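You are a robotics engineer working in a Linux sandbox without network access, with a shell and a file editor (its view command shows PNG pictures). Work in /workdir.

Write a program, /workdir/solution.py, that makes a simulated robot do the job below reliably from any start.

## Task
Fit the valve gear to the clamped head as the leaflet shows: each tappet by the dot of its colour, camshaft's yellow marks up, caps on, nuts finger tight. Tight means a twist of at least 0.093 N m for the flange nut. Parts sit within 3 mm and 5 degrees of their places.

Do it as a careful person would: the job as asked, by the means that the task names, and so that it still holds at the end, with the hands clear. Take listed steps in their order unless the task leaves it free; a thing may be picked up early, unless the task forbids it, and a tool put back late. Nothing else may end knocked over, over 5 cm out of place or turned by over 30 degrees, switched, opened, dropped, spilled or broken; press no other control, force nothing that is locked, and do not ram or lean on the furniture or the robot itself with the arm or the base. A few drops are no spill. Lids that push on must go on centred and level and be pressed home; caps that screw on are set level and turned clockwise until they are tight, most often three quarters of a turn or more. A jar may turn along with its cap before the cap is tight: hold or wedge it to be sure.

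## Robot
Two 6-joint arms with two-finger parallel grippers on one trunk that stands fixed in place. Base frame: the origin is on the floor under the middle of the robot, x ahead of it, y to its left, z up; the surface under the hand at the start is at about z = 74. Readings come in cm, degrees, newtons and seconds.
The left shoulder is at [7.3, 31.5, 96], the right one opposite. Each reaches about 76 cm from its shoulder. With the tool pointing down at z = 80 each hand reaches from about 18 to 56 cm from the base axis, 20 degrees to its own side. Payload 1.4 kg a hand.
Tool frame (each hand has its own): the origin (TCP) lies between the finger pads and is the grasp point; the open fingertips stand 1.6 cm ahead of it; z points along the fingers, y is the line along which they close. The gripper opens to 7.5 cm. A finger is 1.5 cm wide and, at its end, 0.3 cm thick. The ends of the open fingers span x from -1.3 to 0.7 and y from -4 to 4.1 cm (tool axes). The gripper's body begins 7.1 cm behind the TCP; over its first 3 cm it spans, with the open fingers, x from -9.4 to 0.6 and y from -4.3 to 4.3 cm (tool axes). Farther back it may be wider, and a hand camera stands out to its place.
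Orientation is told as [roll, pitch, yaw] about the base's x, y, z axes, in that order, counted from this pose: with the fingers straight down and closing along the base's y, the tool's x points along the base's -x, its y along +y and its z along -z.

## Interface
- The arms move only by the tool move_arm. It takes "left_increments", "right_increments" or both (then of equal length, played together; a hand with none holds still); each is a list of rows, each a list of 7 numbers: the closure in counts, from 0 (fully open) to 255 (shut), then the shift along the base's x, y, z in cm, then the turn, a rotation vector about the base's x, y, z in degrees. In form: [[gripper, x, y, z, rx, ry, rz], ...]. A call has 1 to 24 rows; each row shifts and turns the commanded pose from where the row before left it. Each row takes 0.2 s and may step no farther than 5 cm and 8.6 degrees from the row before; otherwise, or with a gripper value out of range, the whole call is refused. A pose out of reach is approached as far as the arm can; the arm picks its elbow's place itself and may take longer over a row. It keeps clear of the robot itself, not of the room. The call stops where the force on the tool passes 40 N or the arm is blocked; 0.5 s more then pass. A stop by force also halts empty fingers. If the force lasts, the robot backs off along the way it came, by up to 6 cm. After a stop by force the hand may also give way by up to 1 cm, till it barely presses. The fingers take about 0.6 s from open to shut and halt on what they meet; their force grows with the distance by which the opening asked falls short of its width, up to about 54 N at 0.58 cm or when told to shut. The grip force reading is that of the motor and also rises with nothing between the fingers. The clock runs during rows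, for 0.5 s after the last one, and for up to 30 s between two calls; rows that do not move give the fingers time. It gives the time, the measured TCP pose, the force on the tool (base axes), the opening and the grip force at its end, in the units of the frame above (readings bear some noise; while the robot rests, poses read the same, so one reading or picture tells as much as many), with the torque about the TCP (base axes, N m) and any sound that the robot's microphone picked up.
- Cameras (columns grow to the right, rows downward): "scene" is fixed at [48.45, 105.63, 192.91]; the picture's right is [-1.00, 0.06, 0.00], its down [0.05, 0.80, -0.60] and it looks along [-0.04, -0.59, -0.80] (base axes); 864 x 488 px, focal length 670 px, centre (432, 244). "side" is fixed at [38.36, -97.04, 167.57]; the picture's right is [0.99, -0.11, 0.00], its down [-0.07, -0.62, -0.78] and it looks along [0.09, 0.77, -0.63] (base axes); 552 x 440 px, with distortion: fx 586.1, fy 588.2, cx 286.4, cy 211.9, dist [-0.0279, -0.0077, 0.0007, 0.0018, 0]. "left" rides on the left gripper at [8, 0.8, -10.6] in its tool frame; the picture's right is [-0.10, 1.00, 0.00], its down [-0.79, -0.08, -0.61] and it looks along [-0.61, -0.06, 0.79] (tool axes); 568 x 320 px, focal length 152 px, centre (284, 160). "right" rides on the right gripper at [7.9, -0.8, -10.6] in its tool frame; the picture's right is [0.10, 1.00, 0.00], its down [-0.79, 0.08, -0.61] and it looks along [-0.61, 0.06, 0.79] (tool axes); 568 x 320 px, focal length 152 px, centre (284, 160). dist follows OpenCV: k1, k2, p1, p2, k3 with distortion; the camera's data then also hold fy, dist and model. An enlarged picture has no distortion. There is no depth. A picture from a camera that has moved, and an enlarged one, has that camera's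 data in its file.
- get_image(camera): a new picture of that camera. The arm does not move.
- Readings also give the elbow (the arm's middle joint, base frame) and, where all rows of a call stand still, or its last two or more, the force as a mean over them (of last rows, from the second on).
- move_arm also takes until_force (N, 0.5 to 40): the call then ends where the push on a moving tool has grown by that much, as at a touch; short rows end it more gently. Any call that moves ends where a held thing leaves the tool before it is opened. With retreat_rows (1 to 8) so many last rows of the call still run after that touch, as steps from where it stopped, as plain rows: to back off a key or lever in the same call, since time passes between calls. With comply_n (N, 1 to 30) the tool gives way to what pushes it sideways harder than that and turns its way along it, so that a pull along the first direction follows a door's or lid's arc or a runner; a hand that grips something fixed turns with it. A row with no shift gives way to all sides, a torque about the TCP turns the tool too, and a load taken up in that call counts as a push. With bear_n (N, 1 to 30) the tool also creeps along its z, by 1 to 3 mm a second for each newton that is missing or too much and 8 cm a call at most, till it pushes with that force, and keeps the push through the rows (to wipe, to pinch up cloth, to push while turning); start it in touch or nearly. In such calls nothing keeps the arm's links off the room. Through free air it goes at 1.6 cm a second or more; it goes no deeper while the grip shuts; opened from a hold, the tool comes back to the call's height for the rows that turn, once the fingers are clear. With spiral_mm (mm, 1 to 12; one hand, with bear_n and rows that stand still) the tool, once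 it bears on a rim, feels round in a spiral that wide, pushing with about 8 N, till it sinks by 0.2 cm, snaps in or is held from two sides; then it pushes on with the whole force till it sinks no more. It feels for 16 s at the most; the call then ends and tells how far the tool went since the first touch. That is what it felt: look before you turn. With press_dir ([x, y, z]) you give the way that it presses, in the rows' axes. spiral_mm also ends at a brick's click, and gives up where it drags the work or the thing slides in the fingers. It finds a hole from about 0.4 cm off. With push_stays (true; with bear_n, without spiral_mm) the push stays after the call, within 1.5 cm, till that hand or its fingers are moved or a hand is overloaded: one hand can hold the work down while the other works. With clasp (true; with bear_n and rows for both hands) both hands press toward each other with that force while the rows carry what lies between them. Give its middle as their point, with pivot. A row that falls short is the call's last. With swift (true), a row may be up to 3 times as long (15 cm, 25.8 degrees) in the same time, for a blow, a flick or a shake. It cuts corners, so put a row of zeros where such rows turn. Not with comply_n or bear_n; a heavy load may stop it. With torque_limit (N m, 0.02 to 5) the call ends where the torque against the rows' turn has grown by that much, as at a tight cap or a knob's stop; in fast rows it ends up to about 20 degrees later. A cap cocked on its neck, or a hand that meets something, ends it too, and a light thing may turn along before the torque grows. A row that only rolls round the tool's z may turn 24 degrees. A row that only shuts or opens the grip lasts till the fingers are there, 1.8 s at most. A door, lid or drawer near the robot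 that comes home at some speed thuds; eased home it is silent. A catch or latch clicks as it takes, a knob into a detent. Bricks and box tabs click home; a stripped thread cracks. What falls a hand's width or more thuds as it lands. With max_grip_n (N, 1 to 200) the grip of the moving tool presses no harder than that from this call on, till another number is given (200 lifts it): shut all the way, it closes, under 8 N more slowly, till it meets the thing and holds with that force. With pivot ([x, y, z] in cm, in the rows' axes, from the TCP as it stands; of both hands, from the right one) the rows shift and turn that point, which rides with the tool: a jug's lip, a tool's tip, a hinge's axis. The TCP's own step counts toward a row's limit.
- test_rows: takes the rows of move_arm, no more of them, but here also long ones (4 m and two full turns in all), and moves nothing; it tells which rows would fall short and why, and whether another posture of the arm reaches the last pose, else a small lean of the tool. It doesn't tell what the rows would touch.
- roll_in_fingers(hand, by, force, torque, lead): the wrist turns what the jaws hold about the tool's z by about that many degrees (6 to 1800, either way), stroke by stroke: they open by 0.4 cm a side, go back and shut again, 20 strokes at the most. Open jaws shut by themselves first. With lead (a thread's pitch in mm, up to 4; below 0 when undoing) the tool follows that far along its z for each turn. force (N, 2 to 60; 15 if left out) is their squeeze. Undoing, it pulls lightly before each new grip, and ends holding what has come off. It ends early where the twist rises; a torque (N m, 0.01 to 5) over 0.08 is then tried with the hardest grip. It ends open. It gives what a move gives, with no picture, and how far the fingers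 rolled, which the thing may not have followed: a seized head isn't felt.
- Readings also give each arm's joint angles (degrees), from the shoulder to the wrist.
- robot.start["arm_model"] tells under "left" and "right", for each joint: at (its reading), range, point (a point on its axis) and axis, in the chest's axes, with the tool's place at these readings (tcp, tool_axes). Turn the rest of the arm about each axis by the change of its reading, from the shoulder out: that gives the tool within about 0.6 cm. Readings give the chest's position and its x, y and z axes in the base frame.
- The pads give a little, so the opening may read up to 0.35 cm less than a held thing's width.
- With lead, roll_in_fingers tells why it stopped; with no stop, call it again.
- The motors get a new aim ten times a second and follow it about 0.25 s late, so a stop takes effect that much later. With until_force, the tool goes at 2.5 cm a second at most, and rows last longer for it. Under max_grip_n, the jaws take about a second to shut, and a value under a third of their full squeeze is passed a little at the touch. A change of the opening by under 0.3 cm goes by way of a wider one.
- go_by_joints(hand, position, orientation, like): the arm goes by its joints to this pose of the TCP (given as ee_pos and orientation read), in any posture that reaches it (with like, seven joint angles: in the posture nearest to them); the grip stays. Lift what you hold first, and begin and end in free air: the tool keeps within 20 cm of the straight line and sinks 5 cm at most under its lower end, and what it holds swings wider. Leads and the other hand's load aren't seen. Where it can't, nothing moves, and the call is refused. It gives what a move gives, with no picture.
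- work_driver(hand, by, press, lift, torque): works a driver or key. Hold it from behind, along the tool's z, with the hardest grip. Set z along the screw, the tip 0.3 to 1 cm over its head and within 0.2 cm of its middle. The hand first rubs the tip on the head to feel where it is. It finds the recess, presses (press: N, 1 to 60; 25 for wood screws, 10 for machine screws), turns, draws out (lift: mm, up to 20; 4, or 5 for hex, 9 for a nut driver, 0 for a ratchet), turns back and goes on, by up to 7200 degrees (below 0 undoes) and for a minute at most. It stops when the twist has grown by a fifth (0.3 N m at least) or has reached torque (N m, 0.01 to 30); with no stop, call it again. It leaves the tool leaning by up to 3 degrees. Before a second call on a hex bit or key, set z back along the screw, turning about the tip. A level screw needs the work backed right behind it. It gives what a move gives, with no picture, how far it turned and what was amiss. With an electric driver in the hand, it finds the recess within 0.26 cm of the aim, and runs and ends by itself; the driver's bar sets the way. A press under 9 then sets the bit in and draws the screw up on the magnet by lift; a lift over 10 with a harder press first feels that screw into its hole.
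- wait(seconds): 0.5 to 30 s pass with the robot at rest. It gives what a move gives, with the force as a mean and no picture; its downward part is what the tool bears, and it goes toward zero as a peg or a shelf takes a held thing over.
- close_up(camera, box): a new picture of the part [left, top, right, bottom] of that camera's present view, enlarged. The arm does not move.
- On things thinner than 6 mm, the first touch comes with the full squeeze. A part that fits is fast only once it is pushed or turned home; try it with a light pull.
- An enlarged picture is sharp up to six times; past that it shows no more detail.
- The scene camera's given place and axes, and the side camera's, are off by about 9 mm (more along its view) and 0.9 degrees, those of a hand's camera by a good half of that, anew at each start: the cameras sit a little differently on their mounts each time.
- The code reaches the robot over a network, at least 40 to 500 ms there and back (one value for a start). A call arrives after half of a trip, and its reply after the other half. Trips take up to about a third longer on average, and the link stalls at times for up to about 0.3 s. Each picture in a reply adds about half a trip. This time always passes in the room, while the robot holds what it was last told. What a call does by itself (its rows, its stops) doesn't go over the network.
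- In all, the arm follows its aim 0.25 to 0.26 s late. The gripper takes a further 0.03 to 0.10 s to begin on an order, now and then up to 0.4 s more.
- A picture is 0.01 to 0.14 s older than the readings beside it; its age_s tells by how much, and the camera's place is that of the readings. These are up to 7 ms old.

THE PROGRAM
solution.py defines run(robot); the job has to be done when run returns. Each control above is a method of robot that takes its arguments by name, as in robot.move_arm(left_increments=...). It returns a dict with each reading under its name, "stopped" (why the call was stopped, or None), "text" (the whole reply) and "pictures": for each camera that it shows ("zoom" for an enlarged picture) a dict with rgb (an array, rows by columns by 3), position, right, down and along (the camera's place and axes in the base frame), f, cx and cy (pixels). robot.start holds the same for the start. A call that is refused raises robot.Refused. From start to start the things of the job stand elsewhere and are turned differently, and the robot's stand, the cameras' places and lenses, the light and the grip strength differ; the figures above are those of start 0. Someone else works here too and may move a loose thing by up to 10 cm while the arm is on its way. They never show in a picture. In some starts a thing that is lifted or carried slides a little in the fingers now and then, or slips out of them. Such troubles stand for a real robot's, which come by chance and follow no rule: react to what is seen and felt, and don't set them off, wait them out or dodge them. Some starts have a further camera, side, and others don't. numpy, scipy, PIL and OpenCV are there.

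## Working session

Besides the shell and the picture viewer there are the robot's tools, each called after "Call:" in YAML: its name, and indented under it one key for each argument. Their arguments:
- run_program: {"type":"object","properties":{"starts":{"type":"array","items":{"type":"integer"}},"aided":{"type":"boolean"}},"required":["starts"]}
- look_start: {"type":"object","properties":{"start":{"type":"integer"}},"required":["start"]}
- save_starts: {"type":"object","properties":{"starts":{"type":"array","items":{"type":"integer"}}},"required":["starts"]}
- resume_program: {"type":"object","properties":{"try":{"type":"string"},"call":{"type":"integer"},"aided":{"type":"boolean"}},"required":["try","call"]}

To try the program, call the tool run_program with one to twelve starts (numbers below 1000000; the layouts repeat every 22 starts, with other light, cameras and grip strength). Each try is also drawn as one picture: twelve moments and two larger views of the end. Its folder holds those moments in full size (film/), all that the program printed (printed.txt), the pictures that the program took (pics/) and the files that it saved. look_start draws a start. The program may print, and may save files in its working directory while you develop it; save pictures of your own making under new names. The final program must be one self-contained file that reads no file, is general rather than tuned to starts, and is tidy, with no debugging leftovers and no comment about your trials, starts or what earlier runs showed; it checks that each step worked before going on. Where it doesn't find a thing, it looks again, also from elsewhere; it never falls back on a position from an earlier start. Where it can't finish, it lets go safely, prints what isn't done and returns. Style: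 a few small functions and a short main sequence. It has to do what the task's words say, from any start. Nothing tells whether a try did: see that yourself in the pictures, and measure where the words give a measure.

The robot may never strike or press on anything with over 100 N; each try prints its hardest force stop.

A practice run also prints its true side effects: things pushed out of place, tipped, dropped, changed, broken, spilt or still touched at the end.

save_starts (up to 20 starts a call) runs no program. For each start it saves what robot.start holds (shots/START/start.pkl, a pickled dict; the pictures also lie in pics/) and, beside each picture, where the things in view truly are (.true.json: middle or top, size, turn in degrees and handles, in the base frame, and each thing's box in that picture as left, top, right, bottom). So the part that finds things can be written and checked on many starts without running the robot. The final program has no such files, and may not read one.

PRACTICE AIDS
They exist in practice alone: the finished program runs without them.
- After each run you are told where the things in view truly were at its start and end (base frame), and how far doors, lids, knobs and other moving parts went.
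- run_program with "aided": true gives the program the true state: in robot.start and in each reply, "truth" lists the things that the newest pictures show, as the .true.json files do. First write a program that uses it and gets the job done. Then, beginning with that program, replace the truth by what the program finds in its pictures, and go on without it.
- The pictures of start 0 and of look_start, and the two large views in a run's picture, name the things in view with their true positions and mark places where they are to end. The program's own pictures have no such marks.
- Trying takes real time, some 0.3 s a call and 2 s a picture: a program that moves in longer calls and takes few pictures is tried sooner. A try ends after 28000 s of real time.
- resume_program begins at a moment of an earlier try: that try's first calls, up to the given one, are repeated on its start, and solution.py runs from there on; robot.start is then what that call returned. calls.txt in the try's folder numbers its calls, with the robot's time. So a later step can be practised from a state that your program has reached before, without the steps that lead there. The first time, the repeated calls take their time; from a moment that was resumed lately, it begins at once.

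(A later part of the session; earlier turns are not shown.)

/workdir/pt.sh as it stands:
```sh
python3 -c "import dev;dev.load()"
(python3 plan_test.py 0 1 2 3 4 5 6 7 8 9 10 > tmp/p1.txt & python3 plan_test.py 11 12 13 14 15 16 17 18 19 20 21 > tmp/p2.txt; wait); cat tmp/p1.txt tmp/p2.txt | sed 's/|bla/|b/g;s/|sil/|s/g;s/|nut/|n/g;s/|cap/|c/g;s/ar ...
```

```bash
cd /workdir && cat src/f_plan.py src/g_bench.py
```

```text
# ---------------------------------------------------------------- room for the hand

ROOM_ENOUGH, BARRED = 2.5, 1000
WRIST_MOTOR = combinations((-10, -7.5, -5), spread(4, 2), WRIST + np.array([-4, 4]))
ARCHES = [np.zeros(6)] + [size * np.array([0, -1, elbow, wrist, 0, 0])
                          for size in (8, 16, 28) for elbow, wrist in ((0, 0), (0.9, 0.1), (0.4, 0.6))]


@lru_cache
def hand_points(opening):
    """Points spread over the fingers, the palm, the wrist and the camera, in the tool frame."""
    points = [combinations(np.linspace(-9.6, 0.8, 6), np.linspace(-4.7, 4.7, 5), (-5.9, -10)),
              carry(pose((8, 0, -10.6), turn(-38 * Y)), combinations((-1.5, 0, 1.5), spread(2.6, 1.3), (0, -1.5, -3))),
              combinations((2.5, 5), (-1, 1), [-12]),
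              lathed((4.5, -14), (4.5, -19), (4.5, -24), centre=(-CRANK, 0), sides=8)]
    for z in (1.6, 1.1, 0.6, 0, -0.6, -1.2, -1.8, -2.4, -3.1, -3.8, -4.6):
        back, thickness = (np.interp(-z, -FINGER_PROFILE[:, 0], FINGER_PROFILE[:, i]) for i in (1, 2))
        ys = np.array([-thickness, 0, 0, thickness]) + np.array([-1, -1, 1, 1]) * opening / 2
        points.append(combinations(np.linspace(back, FINGER_FRONT, min(int(-back / 0.7) + 3, 8)), ys, [z]))
    return np.vstack(points)


def with_wrist(tools, joints, points):
    """These points of the tool frames in the world, and those of the motor that stands out from the wrist."""
    frames = links(joints)
    return np.concatenate([carry(tools, points), carry(tools @ inv(frames[-1]) @ frames[3], WRIST_MOTOR)], -2)


def room_around(points, obstacles):
    """How far each set of points is from the nearest obstacle. Nothing is reached from below."""
    flat = points.reshape(-1, 3)
    room = np.minimum(4 * flat[:, 2], ROOM_ENOUGH)
    for shape, frame in obstacles:
        boxes = [carry(frame, corners) for corners, _ in shape.pieces]
        about = np.flatnonzero(within_reach_of(np.vstack(boxes), flat))
        for corners, (_, planes) in zip(boxes, shape.pieces):
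            near, planes = about[within_reach_of(corners, flat[about])], planes @ inv(frame)
            planes = planes[planes[:, 2] > -0.1]
            beside = np.maximum(corners.min(0) - flat[near], flat[near] - corners.max(0))[:, :2].max(1)
            room[near] = np.minimum(room[near], np.maximum((flat[near] @ planes[:, :3].T + planes[:, 3]).max(1), beside))
    return room.reshape(points.shape[:-1]).min(-1)


def within_reach_of(corners, points):
    low, high = corners.min(0) - ROOM_ENOUGH, corners.max(0) + ROOM_ENOUGH
    x, y, z = points.T
    return (x > low[0]) & (x < high[0]) & (y > low[1]) & (y < high[1]) & (z < high[2])


def joint_margin(joints):
    return np.minimum(joints - JOINT_RANGE[0], JOINT_RANGE[1] - joints).min(-1)


def hidden(eyes, points, obstacles):
    """Which points the head or the robot's trunk hides from these eyes."""
    return np.any([shape.hides(frame, eyes, points, 0) for shape, frame in obstacles if shape in (HEAD, TRUNK)], axis=0)


def strain(arm, tools, opening, rise, obstacles, watched, lift=raised):
    """How awkward each tool frame is for the arm to come down to from rise above it; BARRED or more where it can't.

    It counts against a frame if the watched point is hidden from the hand's camera.
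    """
    flat = tools.reshape(-1, 4, 4)
    costs, lean = np.full(len(flat), np.inf), angle_between(flat[:, :3, 2], -Z)
    near = np.flatnonzero((lean < 64) & (joint_margin(joints_for(inv(arm.stand @ frame_of(arm.errors[0])) @ flat)) > -10))
    for some in np.array_split(near, len(near) // 200 + 1) if len(near) else ():
        way = np.stack([flat[some], lift(flat[some], rise / 2), lift(flat[some], rise)])
        joints = arm.joints_at(way)
        margin, checked = joint_margin(joints).min(0), 1 if lift is raised else 3
        room = room_around(with_wrist(way[:checked], joints[:checked], hand_points(opening)), obstacles).min(0)
        eyes = (flat[some] @ arm.mount)[:, :3, 3]
        blind = hidden(eyes, np.broadcast_to(watched, tools.shape[:-2] + (3,)).reshape(-1, 3)[some], obstacles)
        cost = np.exp(-margin / 12) * 1.5 + 0.25 / np.maximum(room, 0.1) + (lean[some] / 45) ** 2 + (lean[some] / 50) ** 6 + 3 * blind
        lack = np.maximum(0.1 - room, 0) + np.maximum(-margin, 0) / 10
        costs[some] = np.where(lack > 0, BARRED * (1 + lack), cost)
    return costs.reshape(tools.shape[:-2])


def vantages(arm, target, swing, height):
    """Tool frames, the most upright first, from which the hand's camera sees the target in front of the fingers."""
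    x, y, _ = target - arm.stand[:3, 3]
    tools = turned((np.degrees(np.arctan2(y, x)) + swing) * Z) @ holds_at(0, (5, 10, 0, 15, 20, 25, 30, -10, 35, 40, -20))
    tools[:, :3, 3] = 0
    eyes, rays = (tools @ arm.mount)[:, :3, 3], tools[:, :3, :3] @ unit(Z - 0.25 * X)
    tools[:, :3, 3] = target - eyes - rays * (target[2] - height - eyes[:, 2:]) / rays[:, 2:]
    return tools[joint_margin(arm.joints_at(tools)) > 4]


def level_route(arm, goal):
    """Joint readings that lead straight up, level across and straight down to the goal."""
    start, top = arm.tool, max(arm.tool[2, 3], goal[2, 3])
    corners = np.array([start, raised(start, top - start[2, 3]), raised(goal, top - goal[2, 3]), goal])
    legs = [a @ frame_of(np.linspace(0, step_of(inv(a) @ b), 7)[1:]) for a, b in zip(corners, corners[1:])]
    return arm.joints_at(np.vstack(legs))


def route_to(arm, goal, points, obstacles):
    """Joint readings that lead up, across and down to the goal and keep these points of the tool clear. Or None."""
    ends = np.array([arm.tool, goal])
    end_rooms = room_around(with_wrist(ends, arm.joints_at(ends), points), obstacles)

    def clear(joints, wanted):
        """Whether the way through these readings has the wanted room. Near its ends it needs less."""
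        if joint_margin(joints[1:]).min() < min(joint_margin(joints[0]), 0) - 2:
            return False
        tools = arm.tools_at(joints)
        away = norm(tools[:, None, :3, 3] - ends[:, :3, 3], axis=-1)
        need = (end_rooms - 0.4 * np.abs(end_rooms) - 0.02 + 0.12 * np.maximum(away - 8, 0)).min(1)
        return (room_around(with_wrist(tools, joints, points), obstacles) > np.minimum(need, wanted)).all()

    def legs_from(tool, wanted):
        inward = unit((arm.stand[:3, 3] - tool[:3, 3]) * (1, 1, 0))
        yield arm.joints_at(tool[None])
        for height in (3, 6, 10, 16):
            rises = np.linspace(0, height, height // 2 + 2)[:, None]
            for back, nod in ((0, 0), (0, 2), (0.4, 0), (0.4, 2), (1, 0), (-0.5, 1)):
                nods = turn(nod * np.maximum(rises - 2, 0) * np.cross(Z, inward))
                leg = arm.joints_at(pose(tool[:3, 3] + rises * (Z + back * inward), nods @ tool[:3, :3]))
                if clear(leg, wanted):
                    yield leg
                    break

    for wanted in (ROOM_ENOUGH - 0.3, 1.0):
        ways = product(legs_from(ends[0], wanted), legs_from(goal, wanted), ARCHES)
        for up, down, arch in sorted(ways, key=lambda way: len(way[0]) + len(way[1]) + norm(way[2]) / 3):
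            shares = np.linspace(0, 1, 4 * int((np.abs(up[-1] - down[-1]) + 2 * np.abs(arch)).max() / 8 + 1) + 1)[:, None]
            across = up[-1] + shares * (down[-1] - up[-1]) + np.sin(np.pi * shares) * arch
            if clear(across[::4], wanted) and clear(across, wanted):
                return np.vstack([up[1:], across[4::4], down[-2::-1] if len(down) > 1 else down[:0]])
    return None


# ---------------------------------------------------------------- the bench and what is on it

PARKED = {"left": pose((24, 52, 100)) @ DOWN, "right": pose((24, -52, 100)) @ DOWN}
TILES = combinations((-14, 14), (-24, 24, -48, 48, 0), [0])
TILE, FRONT = block((-15, 15), (-14, 14), (0, 2)), block((-28, -12), (-33, 33), (0, 6))


class Part:
    def __init__(self, kind, frame):
        self.kind, self.frame, self.fitted = kind, frame, False

    @property
    def lie(self):
        return self.kind.stance(self.frame)[0]


class Bench:
    """The arms, the fixed cameras, and all that is known of the things round them."""

    def __init__(self, robot):
        self.robot, self.arms = robot, [Arm(robot, side) for side in SHOULDERS]
        self.head, self.leaflet, self.lenses = np.zeros(3), pose(10 * X), {}
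        self.parts, self.phantoms, self.last_seen, self.changed = [], [], np.array([-14.0, 0, 0]), True

    def things(self, *but):
        """The shapes and frames of all that stands round the hands, but for these parts."""
        return ([(HEAD, np.eye(4)), (REST, pose(REST_MIDDLE)), (LEAFLET_STAND, self.leaflet), (TRUNK, pose(-self.head))]
                + [(part.kind.shape, part.frame) for part in self.parts if part not in but])

    def loose(self, kind):
        return [part for part in self.parts if part.kind is kind and not part.fitted]

    def forget(self, part):
        self.parts.remove(part)
        self.last_seen, self.changed = part.frame[:3, 3], True

    # ---- moving about

    def travel(self, arm, goal, staying=()):
        """Takes the hand and what it holds to this frame, with the other arm out of the way unless it is to stay."""
        for other in self.arms:
            if other not in (*arm.team, *staying):
                self.park(other)
        self.take(arm, goal)

    def take(self, arm, goal):
        points = hand_points(round(arm.opening, 1))
        if arm.part:
            points = np.vstack([points, carry(arm.held, arm.part.kind.shape.points[::7])])
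        route = level_route(arm, goal) if arm.team[1:] else route_to(arm, goal, points, self.things(arm.part))
        if route is None:
            raise Mishap("there was no free way")
        arm.parked = False
        if not arm.follow(route, 2 if arm.part else 4, rest=3):
            raise Mishap("the arm was stopped on its way")

    def park(self, arm):
        if not arm.parked:
            self.take(arm, pose(-self.head) @ PARKED[arm.side])
            arm.parked = True

    def go_and_see(self, arm, target, swing, height):
        """Takes the hand to where its camera sees the target. Tells whether it could."""
        for tool in vantages(arm, target, swing, height):
            if room_around(carry(tool, hand_points(FULL_OPENING)), self.things()) > 2:
                with suppress(Mishap):
                    self.travel(arm, tool)
                    return arm.set_opening(FULL_OPENING)
        return False

    # ---- setting up

    def locate_head(self):
        """Parks the arms and makes the head the world's origin."""
        for arm in self.arms:
            arm.move(raised(arm.tool, BENCH_IN_BASE + 27 - arm.tool[2, 3]), PARKED[arm.side], pace=4)
        head = find_head([View(picture) for picture in self.robot.start["pictures"].values()])
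        if head is None:
            head = find_head([View(self.robot.get_image(camera=name)["pictures"][name]) for name in self.robot.start["pictures"]])
        if head is None:
            raise Mishap("the head wasn't found")
        self.head = head
        for arm in self.arms:
            arm.stand, arm.parked = pose(-head) @ arm.stand, True

    def fixed_view(self, name, points, screens=((HEAD, np.eye(4)),)):
        view = close_up(self.robot, name, self.lenses[name], points)
        view.frame, view.screens = self.lenses[name].frame, list(screens)
        return view

    def place_cameras(self):
        """Places the fixed cameras by the deck, and returns their views of it."""
        views = []
        for name in self.robot.start["pictures"].keys() - SHOULDERS.keys():
            self.lenses[name] = lens = View(self.robot.start["pictures"][name])
            lens.frame = pose(-self.head) @ lens.frame
            view = self.fixed_view(name, block((-10, 10), (-24, 24), [DECK]))
            if place_view(view, 4):
                lens.frame = view.frame
                views.append(view)
            else:
                del self.lenses[name]
        return views

    def calibrate(self, arm):
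        """Teaches an arm where its fingers and the head truly are, and returns its views of the deck."""
        if not any(arm.find_fingers() > 0.6 for _ in range(2)):
            raise Mishap(f"the {arm.side} camera didn't show its fingers")
        views, side = [], np.sign(SHOULDERS[arm.side][1])
        for y, swing, height in ((8, 0, 25), (12, -35, 22), (12, 35, 22), (16, -70, 20), (0, 0, 21), (14, 0, 19), (4, 20, 24)):
            if len(views) < 5 and self.go_and_see(arm, np.array([0, side * y, DECK]), side * swing, height):
                view = arm.sight_deck([(HEAD, np.eye(4))], max(6 / 2.5 ** len(views), 0.6))
                views += [view] if view else []
        if len(views) < 2:
            raise Mishap(f"the {arm.side} camera didn't find the deck")
        return views

    def set_up(self):
        """Gets to know the head, the arms and the leaflet. Returns the kind of tappet that each dot asks for."""
        self.locate_head()
        behind = block((8, 45), (-33, 33), (0, 27))
        decks = self.place_cameras()
        leaflets = [self.fixed_view(name, behind) for name in self.lenses]
        for arm in self.arms:
            decks += self.calibrate(arm)
            leaflets.append(arm.look(behind, [(HEAD, np.eye(4))]))
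        self.leaflet = find_leaflet(leaflets)
        shades = np.ma.median(np.ma.masked_invalid([dot_shades(view) for view in decks]), axis=0)
        if shades.mask.any() or (shades < 0.65).sum() != BLACK.count:
            raise Mishap("the dots couldn't be read")
        return [BLACK if shade < 0.65 else SILVER for shade in shades]

    # ---- looking for the parts

    def lookouts(self, areas):
        """Each area with a function that takes pictures of it: first the fixed cameras, then the hands from more and more sides."""
        for name, lens in sorted(self.lenses.items()):
            for area in areas:
                if lens.holds(lens.project(area.mean(0)), -20):
                    for arm in self.arms:
                        self.park(arm)
                    yield partial(self.fixed_view, name), area
        for swing, nearness in product((0, -50, 50), (0, 1)):
            for area in areas:
                arm = sorted(self.arms, key=lambda arm: norm(arm.stand[:3, 3] - area.mean(0)))[nearness]
                if self.go_and_see(arm, area.mean(0), swing, 27):
                    yield arm.look, area

    def look_for_camshaft(self):
        for look, area in self.lookouts([FRONT]):
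            frame = find_camshaft(look(area, [thing for thing in self.things() if thing[0] is not REST]))
            if frame is not None:
                self.parts.append(Part(SHAFT, frame))
                return

    def look_for_small_parts(self):
        """Looks over the bench, nearest to where a part was last seen first, till none is missing."""
        for look, area in self.lookouts([tile + TILE for tile in TILES[np.argsort(norm(TILES - self.last_seen, axis=1))]]):
            for kind, frame in spot_parts(look, area, self.things()):
                if all(np.hypot(*gap(frame, phantom)) > 3 for phantom in self.phantoms):
                    self.parts.append(Part(kind, frame))
            if not set(self.missing()) - {SHAFT}:
                return

    def missing(self):
        return [kind for kind in KINDS if sum(part.kind is kind for part in self.parts) < kind.count]

    def survey(self, kind):
        """Looks for the missing parts, if one has just gone missing or none of this kind is at hand."""
        if not self.loose(kind) and not self.changed:
            self.phantoms = []
        if self.changed or not self.loose(kind):
            if SHAFT in self.missing():
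                self.look_for_camshaft()
            if set(self.missing()) - {SHAFT}:
                self.look_for_small_parts()
        self.changed = False
        if not self.loose(kind):
            raise Mishap("none was found")


# ---------------------------------------------------------------- choosing hands, holds and stopovers

HOVER = 3.8
EASY, HOP = 6.0, 4.0
STROKES = {60: 2.5, 120: 0.6, 180: 0.0}  # what it costs to screw a nut on in strokes of so many degrees


class Seat:
    """The place where a part is to end. Its landmark is a shape with its frame that can be seen right there."""

    def __init__(self, kind, position, landmark=None):
        self.kind, self.frame, self.landmark = kind, pose(position), landmark
        self.name = f"{kind.name} at x = {position[0]:g}, y = {position[1]:g}"


def stopovers(kind):
    """The frames at which a part can be put down on its way."""
    if kind is SHAFT:
        places = [(*REST_MIDDLE[:2], ON_REST, end, roll) for end in (0, 180) for roll in range(0, 360, 15)]
        places += [(x, side * y, 2, end, roll) for x, y in ((-23, 25), (-11, 32)) for side in (-1, 1)
                   for end in (0, 180) for roll in range(0, 360, 90)]
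        return np.array([pose(place[:3], turn(place[3] * Z) @ turn(place[4] * Y)) for place in places])
    places = np.vstack([block((-20, -11, -2), (-37, -29, 29, 37), [0]), block([-23], (-18, -6, 6, 18), [0]),
                        block((-17, -12), (-18, 18), [0]), block(REST_MIDDLE[:1], (-4, 4), [REST_PLATE])])
    on_deck = pose(block([-4.1 if kind.shape is TAPPET else -4.6], (-13, -6, 6, 13), [DECK]), turn(90 * Z))
    return np.vstack([(pose(places)[:, None] @ yaws((0, 45, 90, 135) if kind is CAPS else [0])).reshape(-1, 4, 4), on_deck])


@lru_cache
def tumbles(kind, lie):
    """How a fallen part can be turned about a quarter nearer to upright: its frames then, holds, and the costs by both."""
    lying = kind.lies[lie]
    along, facing, tilt, aside, depth = combinations((-2.6, 2.6) if kind is CAPS else [0], (0, 180), spread(55, 5),
                                                     (-0.5, -0.1, 0.3), (0.3, 0.6, 0.9)).T
    middles = carry(lying, np.outer(along, X) + 0.55 * kind.height * Z) * (1, 0, 1)
    holds = inv(lying) @ pose(middles) @ yaws(facing) @ pinches(tilt, aside, depth)
    angles = np.array([angle for angle in np.r_[-90:-60:5, 90:60:-5] if kind.stance(turned(angle * Y) @ lying)[0] == (lie > 1)])
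    ends = stood(turned(np.outer(angles, Y)) @ lying, kind.shape)
    wobbles = (90 - np.abs(angles)) * carry(ends, kind.shape.points)[..., 2].max(1) ** 2 / 140
    costs = wobbles[:, None] ** 2 + 0.5 / depth + 4 * (aside + 0.1) ** 2
    for tools in (lying @ holds, ends[:, None] @ holds):
        room = room_around(carry(tools, hand_points(kind.span)), [])
        costs = costs + (angle_between(tools[..., :3, 2], -Z) / 50) ** 4 + 0.3 / np.maximum(room, 1e-3)
    handy = costs.min(0) < costs.min() + EASY
    return ends, holds[handy], costs[:, handy]


class Errand:
    """Finds the easiest way to bring a part to the seat. Whim blurs the costs, so that other ways get their turn."""

    def __init__(self, bench, seat, whim):
        self.bench, self.seat, self.kind, self.whim = bench, seat, seat.kind, whim
        loose = bench.loose(seat.kind)
        upright = [part for part in loose if not part.lie]
        self.parts = [part for part in upright if gap(part.frame, seat.frame)[0] < 3.5] or upright or loose[:1]
        self.around = bench.things(*self.parts[:len(self.parts) == 1])

    def blurred(self, costs):
        return costs + self.whim * np.random.random(np.shape(costs))

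    def at_place(self, arm, frame, holds, obstacles):
        """The costs of taking or leaving a part that stands free at this frame, with each of these holds."""
        costs = strain(arm, frame @ holds, self.kind.span, HOVER, obstacles, frame[..., :3, 3] + 0.5 * Z, backed)
        return costs + self.kind.weight * (angle_between((frame @ holds)[..., :3, 2], -Z) / 100) ** 2

    def at_seat(self, arm, holds):
        """The costs, by way and hold, of fitting a part, and for each way the length of a stroke and the part's frame."""
        kind, seat = self.kind, self.seat
        frames = seat.frame @ (yaws(np.arange(0, 360, 10)) if kind is NUTS else kind.turns)
        costs = strain(arm, raised(frames, kind.let_go)[:, None] @ holds, kind.width + kind.ease, kind.mouth + 2 - kind.let_go,
                       self.bench.things(*self.parts), carry(seat.frame, (kind.mouth + 0.5) * Z))
        if kind is not NUTS:
            return costs, list(product([0], frames))
        swept = [np.max([np.roll(costs, k, 0) for k in range(arc // 10 + 1)], 0) + extra for arc, extra in STROKES.items()]
        return np.vstack(swept), list(product(STROKES, frames))

    def with_both_hands(self, frame):
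        """The cost of taking the camshaft by two lobes from this frame straight to its seat, and the arms' holds."""
        if self.kind is not SHAFT or angle_between(frame[:3, 1], Y) > 20:
            return np.inf, {}
        frames, grips, worst = np.array([frame, self.seat.frame]), {}, 0
        for arm in self.bench.arms:
            holds = LOBE_HOLDS[arm.side]
            costs = sum(strain(arm, end @ holds, LOBE_WIDTH + PLAY, BEARING + SHAFT.mouth + 3 - end[2, 3], self.around, end[:3, 3] + 3 * Z)
                        for end in frames)
            grips[arm], worst = holds[self.blurred(costs).argmin()], max(worst, costs.min())
        return worst + 1, grips

    @cached_property
    def direct(self):
        """The costs, by arm and hold, of going straight to the seat."""
        costs = [self.at_seat(arm, self.kind.holds[:self.kind.firm])[0].min(0) for arm in self.bench.arms]
        return np.pad(costs, ((0, 0), (0, len(self.kind.holds) - self.kind.firm)), constant_values=np.inf)

    @cached_property
    def spots(self):
        """The stopovers that are free."""
        points = self.kind.shape.points[::5]
        return np.array([spot for spot in stopovers(self.kind) if room_around(carry(spot, points) + Z / 2, self.around[2:]) > 0.4])

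    @cached_property
    def onward(self):
        """The cost of going on from each free stopover, and the least cost of going on by arm and hold."""
        holds = self.kind.turns[::len(self.kind.turns) // 10 + 1, None] @ self.kind.holds
        stops = np.array([[self.at_place(arm, spot, holds, self.around).min(0) for arm in self.bench.arms] for spot in self.spots])
        with_hold, two_handed = self.direct, [self.with_both_hands(spot)[0] for spot in self.spots]
        for _ in range(3):
            from_spot = np.minimum((stops + with_hold).min((1, 2)), two_handed) + HOP
            with_hold = np.minimum(with_hold, (stops + from_spot[:, None, None]).min(0))
        return from_spot, with_hold

    @lru_cache(maxsize=4)
    def places(self, lie):
        """The frames at which a part can be left with this lie, and the cost of going on from each."""
        if not lie:
            return self.spots, self.onward[0]
        places = np.unique([spot[:3, 3] for spot in self.spots if spot[2, 3] == 0 and abs(spot[1, 3]) > 20], axis=0)
        frames = np.vstack(pose(places)[:, None] @ yaws(np.arange(0, 360, 30))) @ self.kind.lies[lie]
        _, holds, costs = tumbles(self.kind, lie)
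        holds = holds[np.argsort(costs.min(0))[:24:3]]
        return frames, np.min([self.at_place(arm, frames[:, None], holds, self.around).min(1) for arm in self.bench.arms], 0) + HOP

    def best_place(self, arm, lie, hold, highest=np.inf):
        """The cost and frame of the best stopover for a part that is to have this lie, with the tool at this frame on it."""
        frames, from_there = self.places(lie)
        frames, from_there = frames[:, None] @ self.kind.ways(lie), np.minimum(from_there, 99) + BARRED * (frames[:, 2, 3] > highest)
        costs = self.blurred(self.at_place(arm, frames, hold, self.around) + from_there[:, None])
        return costs.min(), np.vstack(frames)[costs.argmin()]

    def askew_grip(self, arm, part):
        """Searches the leaning, twisted and shallow holds on a small part. Returns the least cost and its hold."""
        lying, period = self.kind.lies[part.lie], min(360 / len(self.kind.ways(part.lie)), 180)
        length, width, height = np.ptp(carry(lying, self.kind.shape.points), axis=0)
        rolls = part.lie == 1 and self.kind is not CAPS

        def holds(yaw, lean, overlap, along, tilt, aside):
            rim = pose(np.outer(np.sign(lean) * width / 2 * (not rolls), Y))
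            return (inv(lying) @ pose(height / (1 + rolls) * Z) @ yaws(yaw) @ rim @ turned(np.outer(lean, X)) @ inv(rim)
                    @ pose(np.outer(along, X) - np.outer(overlap, Z)) @ pinches(tilt, aside, 0))

        def costs(tries):
            """A hold that barely lacks room is a last resort. Of the barred ones, those within easier reach count as nearer."""
            yaw, lean, overlap = tries[:3]
            twist = (yaw + period / 2) % period - period / 2
            strains = np.minimum(self.at_place(arm, part.frame, holds(*tries), self.bench.things()), 4 * BARRED)
            wrists = carry(inv(arm.stand) @ part.frame @ holds(*tries), [(-CRANK, 0, -HAND - WRIST)])[:, 0]
            lack = strains / BARRED - 1
            strains = np.select([lack < 0, lack < 0.3], [strains, 7 + 30 * lack], strains * (1 + norm(wrists, axis=1) / 30))
            return strains + (lean / 20) ** 2 + (twist / 20) ** 2 + 1 / overlap ** 2

        slide = 3.3 if length > 4 else 0.1
        bounds = [(-180, 180), (-40, 40), (0.3, 0.55 * height), (-slide, slide), (-25, 60), (-0.45, 0.4)]
        best = differential_evolution(costs, bounds, maxiter=60, popsize=35, vectorized=True, updating="deferred", polish=False)
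        return best.fun, holds(*best.x[:, None])[0]

    def askew_grips(self, extra):
        """The choices of taking each part with each arm in an askew hold."""
        grips = [(part, arm, *self.askew_grip(arm, part)) for part, arm in product(self.parts, self.bench.arms)]
        return [(self.blurred(cost) + extra, part, {arm: hold}, False, None) for part, arm, cost, hold in grips]

    def upright_grips(self):
        """The choices of taking a part that stands upright."""
        kind, arms, holds = self.kind, self.bench.arms, self.kind.turns[:, None] @ self.kind.holds
        costs = np.array([[self.at_place(arm, part.frame, holds, self.bench.things(part)) for arm in arms] for part in self.parts])
        cost, grips = self.with_both_hands(self.parts[0].frame)
        choices = [(self.blurred(cost), self.parts[0], grips, True, None)]
        easy = min(cost, (costs + self.direct[:, None]).min()) < EASY
        costs = self.blurred(costs + (self.direct if easy else self.onward[1])[:, None])
        part, arm, way, hold = np.unravel_index(costs.argmin(), costs.shape)
        choices.append((costs.min(), self.parts[part], {arms[arm]: holds[way, hold]}, hold < kind.firm, None))
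        return choices

    def tumbling_grips(self):
        """The choices of taking the fallen part and turning it a quarter nearer to upright."""
        kind, part, choices = self.kind, self.parts[0], []
        (ends, holds, extras), ways = tumbles(kind, part.lie), kind.ways(part.lie)
        for arm in self.bench.arms:
            picks = self.at_place(arm, part.frame, ways[:, None] @ holds, self.around)
            for end, hold in zip(*np.unravel_index(np.argsort(self.blurred(extras + picks.min(0)), axis=None)[:8], extras.shape)):
                way, tipped = ways[picks[:, hold].argmin()], inv(kind.settled(ends[end])) @ ends[end]
                cost, frame = self.best_place(arm, int(part.lie > 1), tipped @ holds[hold], DECK - 1)
                cost += extras[end, hold] - extras.min() + picks[:, hold].min()
                choices.append((cost, part, {arm: way @ holds[hold]}, False, frame @ tipped @ inv(way)))
        return choices

    def first_grip(self):
        """The part to begin with, the tool's frame on it for each arm that takes it, whether that hold is firm,
        and for a part that is to be turned over the frame at which it is let go."""
        fallen = self.parts[0].lie > 0
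        choices = self.tumbling_grips() if fallen else self.upright_grips()
        if self.kind is not SHAFT and min(choice[0] for choice in choices) > (2 + fallen) * EASY + HOP:
            choices += self.askew_grips(self.onward[0].min() + 3 * EASY * fallen)
        cost, *choice = min(choices, key=lambda choice: choice[0])
        if cost >= BARRED:
            raise Mishap("no hand could reach one")
        return choice

    def way_to_seat(self, arm):
        """The length of a stroke and the frame in which the held part is best fitted, or None if it can't be so."""
        costs, ways = self.at_seat(arm, inv(arm.held)[None])
        return ways[self.blurred(costs).argmin()] if costs.min() < BARRED else None

    def best_stopover(self, arm):
        cost, frame = self.best_place(arm, arm.part.lie, inv(arm.held))
        if cost >= BARRED:
            raise Mishap("there was no place to put it down")
        return frame
```

```bash
cd /workdir && (timeout 560 bash pt.sh > tmp/pt_out.txt 2>&1 &) ; cat src/h_job.py src/b_kin.py
```

```text
# ---------------------------------------------------------------- taking and leaving parts

def measure(bench, arm, part, reach):
    """Corrects a loose part's frame by a look from where the hand is. Tells whether the part was in sight.

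    A look that reaches far also checks how the part lies.
    """
    kind = part.kind
    view = arm.look(kind.shape.box(part.frame, reach + 0.8), bench.things(part))
    if view.shows(carry(part.frame, kind.shape.points)).mean() < 0.3:
        return False
    if kind is SHAFT:
        steps = combinations(*[spread(reach, 0.28)] * 2, [0], [0], spread(30 * reach, 10), spread(2 * reach, 1))
        frame, match = fit_shape([(view, CAMSHAFT)], part.frame, [0.5, 0.5, 0.3, 1, 5, 2], steps=steps, cell=0.2)
    else:
        evidence, frame, match = fit_loose(view, kind, part.frame, reach, 24 * reach)
        if reach >= 1 and match > 0.2:
            ground = carry(frame, kind.shape.points)[:, 2].min()
            rivals = fit_lies(view, kind, view.project(carry(frame, 0.6 * kind.height * Z)), ground)
            _, frame, match = max([(FAVOUR * evidence, frame, match)] + [fit for fit in rivals if fit[2] > match - 0.05],
                                  key=lambda fit: fit[0])
        frame = kind.nearest(kind.settled(frame), part.frame)
    if match < GOOD_MATCH - 0.07 * part.lie:
        bench.forget(part)
        bench.phantoms.append(part.frame)
        raise Mishap("it wasn't where it had been seen")
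    part.frame = frame
    return True


def measure_from_afar(bench, arm, part):
    """Tries to measure a part that is hidden from the hand that comes for it."""
    for swing in (0, -40, 40):
        if bench.go_and_see(arm, part.frame[:3, 3], swing, 24):
            arm.sight_deck(bench.things())
            if measure(bench, arm, part, 1.0):
                return


def gripping(arm, firm):
    """Whether the team's fingers stand as wide as they should on the part."""
    return all(-0.35 < mate.opening - mate.width < 0.04 if firm else 0.6 * mate.width < mate.opening < mate.width + 1
               for mate in arm.team)


def check_grip(arm, firm):
    if not gripping(arm, firm):
        raise Mishap("it slipped")


def refit(bench, arm):
    """Checks the grip, and looks at how the part sits in the fingers."""
    check_grip(arm, True)
    shape = arm.part.kind.shape
    sights = [(mate.look(shape.box(arm.tool @ arm.held, 1.3), bench.things(arm.part)), shape) for mate in arm.team]
    guess, pivot = arm.tool @ arm.held, arm.tool @ pose(BITE)
    slides = combinations(spread(0.75, 0.15), [0], spread(0.9, 0.15), [0], spread(18, 1.5 if shape is CAMSHAFT else 6), [0])
    (frame, match), (slid, slid_match) = (
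        fit_shape(sights, guess, slack, pivot, steps, 0.1)
        for slack, steps in (([0.1, 0.03, 0.1, 2, 2, 1], None), ([0.4, 0.03, 0.4, 2, 8, 1], slides)))
    if max(match, slid_match) < GOOD_MATCH - 0.1:
        raise Mishap("it had shifted in the fingers")
    for mate in arm.team:
        mate.held = inv(mate.tool) @ (slid if slid_match > match + 0.05 else frame)


def reach_for(bench, arm, part, grip, staying):
    """Brings the open fingers round the part, with the tool at this frame on it."""
    if hidden((backed(part.frame @ grip, HOVER) @ arm.mount)[:3, 3], [part.frame[:3, 3] + Z], bench.things(part))[0]:
        measure_from_afar(bench, arm, part)
    arm.set_opening(arm.width + PLAY)
    bench.travel(arm, backed(part.frame @ grip, HOVER), staying)
    arm.sight_deck(bench.things())
    measure(bench, arm, part, 1.0)
    if strain(arm, part.frame @ grip, arm.width + PLAY - 0.2, 0, bench.things(part), part.frame[:3, 3]) > 1.5 * BARRED:
        raise Mishap("it stood differently from how it had seemed")
    arm.move(backed(part.frame @ grip, 1.9))
    measure(bench, arm, part, 0.28)
    arm.glide(part.frame @ grip, 0.12, backed)


def pick(bench, part, grips, firm):
    """Grips the part with one hand or both and lifts it. Returns the arm that leads."""
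    team = []
    for arm, grip in grips.items():
        arm.width = LOBE_WIDTH if len(grips) > 1 else part.kind.width
        reach_for(bench, arm, part, grip, team)
        team.append(arm)
    for arm, grip in grips.items():
        arm.team, arm.part, arm.held = sorted(team, key=lambda mate: mate is not arm), part, inv(arm.tool) @ part.frame
        arm.held[1, 3] = inv(grip)[1, 3]
    arm.set_opening(0)
    if not gripping(arm, firm):
        if arm.opening > 0.5 * arm.width:
            open_and_leave(arm, PLAY)
        raise Mishap("the fingers didn't close on it properly")
    for mate in team:
        mate.load = part.kind.weight / len(team)
    arm.move((raised if firm else backed)(arm.tool, HOVER), pace=0.8)
    check_grip(arm, firm)
    return arm


def open_and_leave(arm, ease):
    """Opens the fingers by so much round the part and draws back."""
    arm.set_opening(max(arm.width, arm.opening) + ease)
    for mate in arm.team:
        mate.team, mate.part, mate.load = [mate], None, 0
        mate.move(backed(mate.tool, 1.5), backed(mate.tool, HOVER), pace=0.8)


def let_go(arm, ease):
    """Takes the load off the hand and leaves the part, which then counts as standing where it is."""
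    arm.move(arm.tool, push=-arm.load * Z)
    arm.part.frame = arm.tool @ arm.held
    open_and_leave(arm, ease)


def put_down(bench, arm, frame):
    part, tool = arm.part, frame @ inv(arm.held)
    bench.travel(arm, raised(tool, HOVER))
    part.frame = arm.tool @ arm.held
    arm.sight_deck(bench.things())
    check_grip(arm, False)
    arm.glide(raised(tool, 1.5 if arm.load else 0.5), 0.25)
    arm.move(raised(tool, -0.1), pace=0.3, push=0 * Z)
    arm.move(tool, push=-(arm.load + 2) * Z)
    let_go(arm, PLAY)
    frame = pose(np.r_[part.frame[:2, 3], frame[2, 3]], frame)
    part.frame = frame if part.kind is SHAFT else part.kind.settled(frame)


# ---------------------------------------------------------------- fitting parts

PITCH, NUT_ON_STUD = 0.125, 0.7


def take_bearings(bench, arm, seat):
    """Corrects the arm's model by a look at the deck or, where that is hidden, at the seat's landmark."""
    if arm.part:
        arm.part.frame = arm.tool @ arm.held
    if all([mate.sight_deck(bench.things()) for mate in arm.team]) or not seat.landmark:
        return
    shape, frame = seat.landmark
    view = arm.look(shape.box(frame, 1), [thing for thing in bench.things()[1:] if shape is PEDESTAL or thing[0] is not CAP])
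    steps = combinations(*[spread(0.4, 0.1)] * 2, [0], [0], [0], [0])
    seen, match = fit_shape([(view, shape)], frame, [0.2, 0.2, 0.1, 0.2, 0.2, 0.3], steps=steps, cell=0.1)
    if match > GOOD_MATCH:
        view.frame = frame @ inv(seen) @ view.frame
        arm.learn(view)


def height_over(arm, frame):
    return (arm.tool @ arm.held - frame)[2, 3]


def set_in(bench, arm, seat, frame, low):
    """Lines the held part up over the frame and lowers it to the height low, trying again where it catches."""
    kind, deep_enough = seat.kind, low + (0.25 if seat.kind is NUTS else 0.5)
    aside = 0.35 * Y * np.sign(min(frame[1, 3] - np.array(PEDESTALS), key=abs)) * (kind.shape is TAPPET)

    def tool_at(height, offset=0 * Z):
        return pose(height * Z + offset) @ frame @ inv(arm.held)

    bench.travel(arm, tool_at(kind.mouth + 3, aside))
    take_bearings(bench, arm, seat)
    refit(bench, arm)
    arm.glide(tool_at(kind.mouth + 0.9, aside), 0.3)
    for attempt in range(4):
        take_bearings(bench, arm, seat)
        refit(bench, arm)
        arm.glide(tool_at(kind.mouth + 0.2), 0.07)
        arm.move(tool_at(max(kind.mouth - 0.7, low)), pace=0.15, push=0 * Z)
        arm.move(tool_at(low), pace=0.3, push=0 * Z)
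        if kind is NUTS:
            arm.move(tool_at(low), push=-3 * Z)
        if attempt and kind is not SHAFT and height_over(arm, frame) > deep_enough:
            arm.feel_round()
        if height_over(arm, frame) < deep_enough:
            return
        arm.move(raised(arm.tool, 0.5), pace=0.5, push=0 * Z)
        arm.move(tool_at(kind.mouth + 0.9), pace=0.5)
    raise Mishap("it wouldn't go in")


def look_at_fit(bench, arm, seat, part):
    """Corrects the frame of a part on its seat by a look. Returns its height over the seat."""
    take_bearings(bench, arm, seat)
    kind, swivel = seat.kind, 30 * (seat.kind is NUTS)
    guess = pose(seat.frame[:3, 3], turn(turn_of(part.frame)[2] * Z))
    view = arm.look(kind.shape.box(raised(guess, 0.7), 1.3), bench.things(part))
    steps = combinations(*[spread(0.12, 0.12)] * 2, np.arange(-0.1, kind.mouth + 0.1, 0.07), [0], [0], spread(swivel, 6))
    frame, match = fit_shape([(view, kind.shape)], guess, [0.08, 0.08, 0.5, 2, 2, swivel], steps=steps, cell=0.08)
    if match < (0.65 if kind is NUTS else 0.4):
        return np.inf
    part.frame = frame
    return (frame - seat.frame)[2, 3]


def press_home(bench, arm, seat, part):
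    """Presses on the middle of a part with the shut fingers. Returns the height over its seat that they felt."""
    pokes = holds_at(seat.kind.height)
    pokes[:, 0, 3] -= [np.average(tip[:, 0], weights=np.exp(-tip[:, 2] / 0.1)) for tip in carry(pokes, FINGERTIP)]
    tools = ((seat.frame @ yaws(np.arange(0, 360, 10)))[:, None] @ pokes).reshape(-1, 4, 4)
    costs = strain(arm, tools, 0, HOVER, bench.things(part), carry(seat.frame, HOVER * Z)) + gap(arm.tool, tools)[1] / 45
    tool = tools[costs.argmin()]
    arm.set_opening(0)
    bench.travel(arm, raised(tool, HOVER))
    take_bearings(bench, arm, seat)
    arm.glide(raised(tool, (part.frame - seat.frame)[2, 3] + 0.4), 0.2)
    arm.move(tool, pace=0.3, push=0 * Z)
    arm.move(tool, push=-6 * Z, rest=4)
    height = (arm.tool - tool)[2, 3]
    arm.move(arm.tool, push=0 * Z)
    arm.move(raised(tool, HOVER))
    return height


def screw_on(bench, arm, seat, frame, arc):
    """Turns the nut that sits on its stud in strokes of this arc, till it is so tight that it forces the fingers apart."""
    part, height = arm.part, NUT_ON_STUD
    grip = inv(arm.held)

    def tools_at(angles):
        return raised(frame, height) @ yaws(-np.array(angles, float)) @ grip

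    for stroke in range(9 * 360 // arc):
        narrowest, push = arm.opening, -3 * Z * (height > 0.45)
        for angles in np.split(np.arange(10, arc + 1, 10), arc // 20 if height < 0.12 + PITCH * arc / 360 else 1):
            height = max(height - PITCH * 10 * len(angles) / 360, 0)
            arm.move(*tools_at(angles), push=push)
            narrowest = min(narrowest, arm.opening)
            if arm.opening > narrowest + 0.045 and height < 0.3:
                return let_go(arm, PLAY)
        if push.any():
            arm.move(arm.tool, push=0 * Z)
        part.frame, arm.part = raised(frame, height), None
        arm.set_opening(NUTS.span)
        arm.move(*tools_at(range(arc - 10, -1, -10)))
        if (stroke + 1) * arc % 360 == 0:
            seen = look_at_fit(bench, arm, seat, part)
            height = np.clip(seen, 0, 1) if seen < np.inf else height
        arm.move(*tools_at([0]))
        arm.set_opening(0)
        arm.part = part
        check_grip(arm, False)
    raise Mishap("it wouldn't tighten")


def fit(bench, arm, seat, arc, frame):
    """Fits the held part to its seat and checks that it sits there."""
    kind, part = seat.kind, arm.part
    if kind is NUTS:
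        set_in(bench, arm, seat, frame, NUT_ON_STUD - 0.1)
        screw_on(bench, arm, seat, frame, arc)
    else:
        lows = np.linspace(0, kind.let_go, 8)
        rooms = room_around(carry(raised(frame, lows) @ inv(arm.held), hand_points(arm.width + kind.ease)), bench.things(part))
        set_in(bench, arm, seat, frame, lows[np.minimum(rooms, 0.2).argmax()])
        let_go(arm, kind.ease)
    felt = 0 if kind is NUTS else press_home(bench, arm, seat, part)
    seen = look_at_fit(bench, arm, seat, part)
    if felt < -0.5 or seen == np.inf and felt == 0:
        bench.forget(part)
        raise Mishap("it wasn't on its seat")
    if min(felt or np.inf, seen) > 0.25:
        raise Mishap("it didn't sit down")
    part.frame, part.fitted = pose(seat.frame[:3, 3], turn(turn_of(part.frame)[2] * Z)), True


# ---------------------------------------------------------------- the job

def set_down_here(arm):
    """Lowers a hand till what it holds bears on something, and lets go."""
    height = np.inf
    while 2.5 < arm.tool[2, 3] < height - 0.4:
        height = arm.tool[2, 3]
        arm.move(raised(arm.tool, -1), push=0 * Z)
    let_go(arm, PLAY)


def recover(bench, seat):
    """Frees the hands after a mishap: what they still hold is put down, what they have lost is forgotten."""
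    for arm in bench.arms:
        if arm.part and any(mate.opening < 0.5 * mate.width for mate in arm.team):
            arm.part.frame = arm.tool @ arm.held
            bench.forget(arm.part)
            for mate in arm.team:
                mate.team = [mate]
                if mate.opening > 0.5 * mate.width:
                    set_down_here(mate)
                mate.part, mate.load = None, 0
    for arm in bench.arms:
        if arm.tool[2, 3] < 18:
            arm.move((raised if arm.part else backed)(arm.tool, HOVER))
        if arm.part:
            put_down(bench, arm, pose(REST_MIDDLE + ON_REST * Z) if arm.team[1:] else Errand(bench, seat, 2).best_stopover(arm))


def next_step(bench, seat, errand):
    """Rights a fallen part, or takes one to a stopover or to the seat. Tells whether it sits there."""
    part, grips, firm, turned_over = errand.first_grip()
    arm = pick(bench, part, grips, firm)
    way = (0, seat.frame) if arm.team[1:] else firm and errand.way_to_seat(arm)
    if way:
        fit(bench, arm, seat, *way)
    else:
        put_down(bench, arm, errand.best_stopover(arm) if turned_over is None else turned_over)
    return part.fitted


def fill(bench, seat):
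    """Brings a part to the seat, step by step and through mishaps. Tells whether it sits there."""
    mishaps, shaken = 0, False
    for _ in range(20):
        try:
            if shaken:
                recover(bench, seat)
            shaken = False
            bench.survey(seat.kind)
            if next_step(bench, seat, Errand(bench, seat, min(mishaps, 4))):
                return True
        except (Mishap, bench.robot.Refused) as mishap:
            print(f"{seat.name}: {mishap}")
            mishaps, shaken = mishaps + 1, True
    with suppress(Mishap):
        recover(bench, seat)
    return False


def seats_in_order(dots):
    """The seats in the leaflet's order: black tappets, silver tappets, camshaft, caps, nuts."""
    bearings = [pose((0, y, BEARING)) for y in PEDESTALS]
    return ([Seat(kind, (0, y, TAPPET_SEAT)) for kind in (BLACK, SILVER) for y, dot in zip(BORES, dots) if dot is kind]
            + [Seat(SHAFT, (0, 0, BEARING))]
            + [Seat(CAPS, bearing[:3, 3], (PEDESTAL, bearing)) for bearing in bearings]
            + [Seat(NUTS, carry(bearing, (x, 0, CAPS.height)), (CAPPED, bearing)) for bearing in bearings for x in (STUD_X, -STUD_X)])


def run(robot):
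    bench = Bench(robot)
    try:
        seats = seats_in_order(bench.set_up())
    except Mishap as mishap:
        print(f"Nothing is done: {mishap}.")
        return
    while seats and fill(bench, seats[0]):
        seats.pop(0)
    for arm in bench.arms:
        with suppress(Mishap):
            bench.park(arm)
    print("Not done: " + "; ".join(seat.name for seat in seats) if seats else "The valve gear is fitted.")
# ---------------------------------------------------------------- the arms' geometry

DOWN = np.diag([-1.0, 1.0, -1.0, 1.0])
SHOULDERS = {"left": np.array([6.0, 30.0, 96.0]), "right": np.array([6.0, -30.0, 96.0])}
UPPER_ARM, FOREARM, ELBOW_BEND, WRIST, HAND, CRANK = 26.4, 25.22, 13.77, 7.4, 16.63, 4.4
JOINT_AXES = np.array([Z, Y, Y, Y, -X, Z])
JOINT_STEPS = np.array([0 * X, 2 * X, UPPER_ARM * Z, FOREARM * Z, WRIST * Z, 0 * Z])
JOINT_ZEROS = np.array([0, 0, -ELBOW_BEND, ELBOW_BEND, 0, 0])
JOINT_RANGE = np.array([[-100, -45, 23, -85, -82, -115], [100, 112, 160, 85, 82, 115]])
HAND_MIDDLE = (-CRANK, 0, 4 - HAND)
STIFFNESS = np.radians([8000, 8000, 8000, 1000, 1000, 1000])  # N cm a degree


def joints_for(tools):
    """Joint angles for tool frames given from the shoulder. Out of reach, the elbow comes out straight."""
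    along, across = tools[..., :3, 2], tools[..., :3, 0]
    wrist = tools[..., :3, 3] - HAND * along - CRANK * across
    swing = np.arctan2(wrist[..., 1], wrist[..., 0])
    out = np.stack([np.cos(swing), np.sin(swing), 0 * swing], -1)
    aside = np.cross(Z, out)
    pitch = np.arctan2((along * out).sum(-1), along[..., 2]) % (2 * np.pi)
    r = (wrist * out).sum(-1) - WRIST * np.sin(pitch) - 2
    h = wrist[..., 2] - WRIST * np.cos(pitch)
    bend = np.arccos(np.clip((r ** 2 + h ** 2 - UPPER_ARM ** 2 - FOREARM ** 2) / (2 * UPPER_ARM * FOREARM), -1, 1))
    lift = np.arctan2(r, h) - np.arctan2(FOREARM * np.sin(bend), UPPER_ARM + FOREARM * np.cos(bend))
    elbow = bend + np.radians(ELBOW_BEND)
    unrolled = np.cross(aside, np.sin(pitch)[..., None] * out + np.cos(pitch)[..., None] * Z)
    roll = np.arctan2((across * np.cross(along, unrolled)).sum(-1), (across * unrolled).sum(-1))
    lean = np.arcsin(np.clip((along * aside).sum(-1), -1, 1))
    return np.degrees(np.stack([swing, lift, elbow, pitch - lift - elbow, lean, roll], -1))


def links(joints):
    """The frames of the six joints and of the tool, from the shoulder."""
    steps = pose(JOINT_STEPS, turn(JOINT_AXES * (joints + JOINT_ZEROS)[..., None]))
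    frames = [steps[..., 0, :, :]]
    for i in range(1, 6):
        frames.append(frames[-1] @ steps[..., i, :, :])
    return frames + [frames[-1] @ pose([CRANK, 0, HAND])]


def torques(joints, point, force):
    """The torques on the joints, in N cm, of a force at this point of the tool frame."""
    frames = links(joints)
    place = (frames[-1] @ [*point, 1])[..., :3]
    return np.stack([np.cross(frame[..., :3, :3] @ axis, place - frame[..., :3, 3]) @ force
                     for frame, axis in zip(frames, JOINT_AXES)], -1)
```

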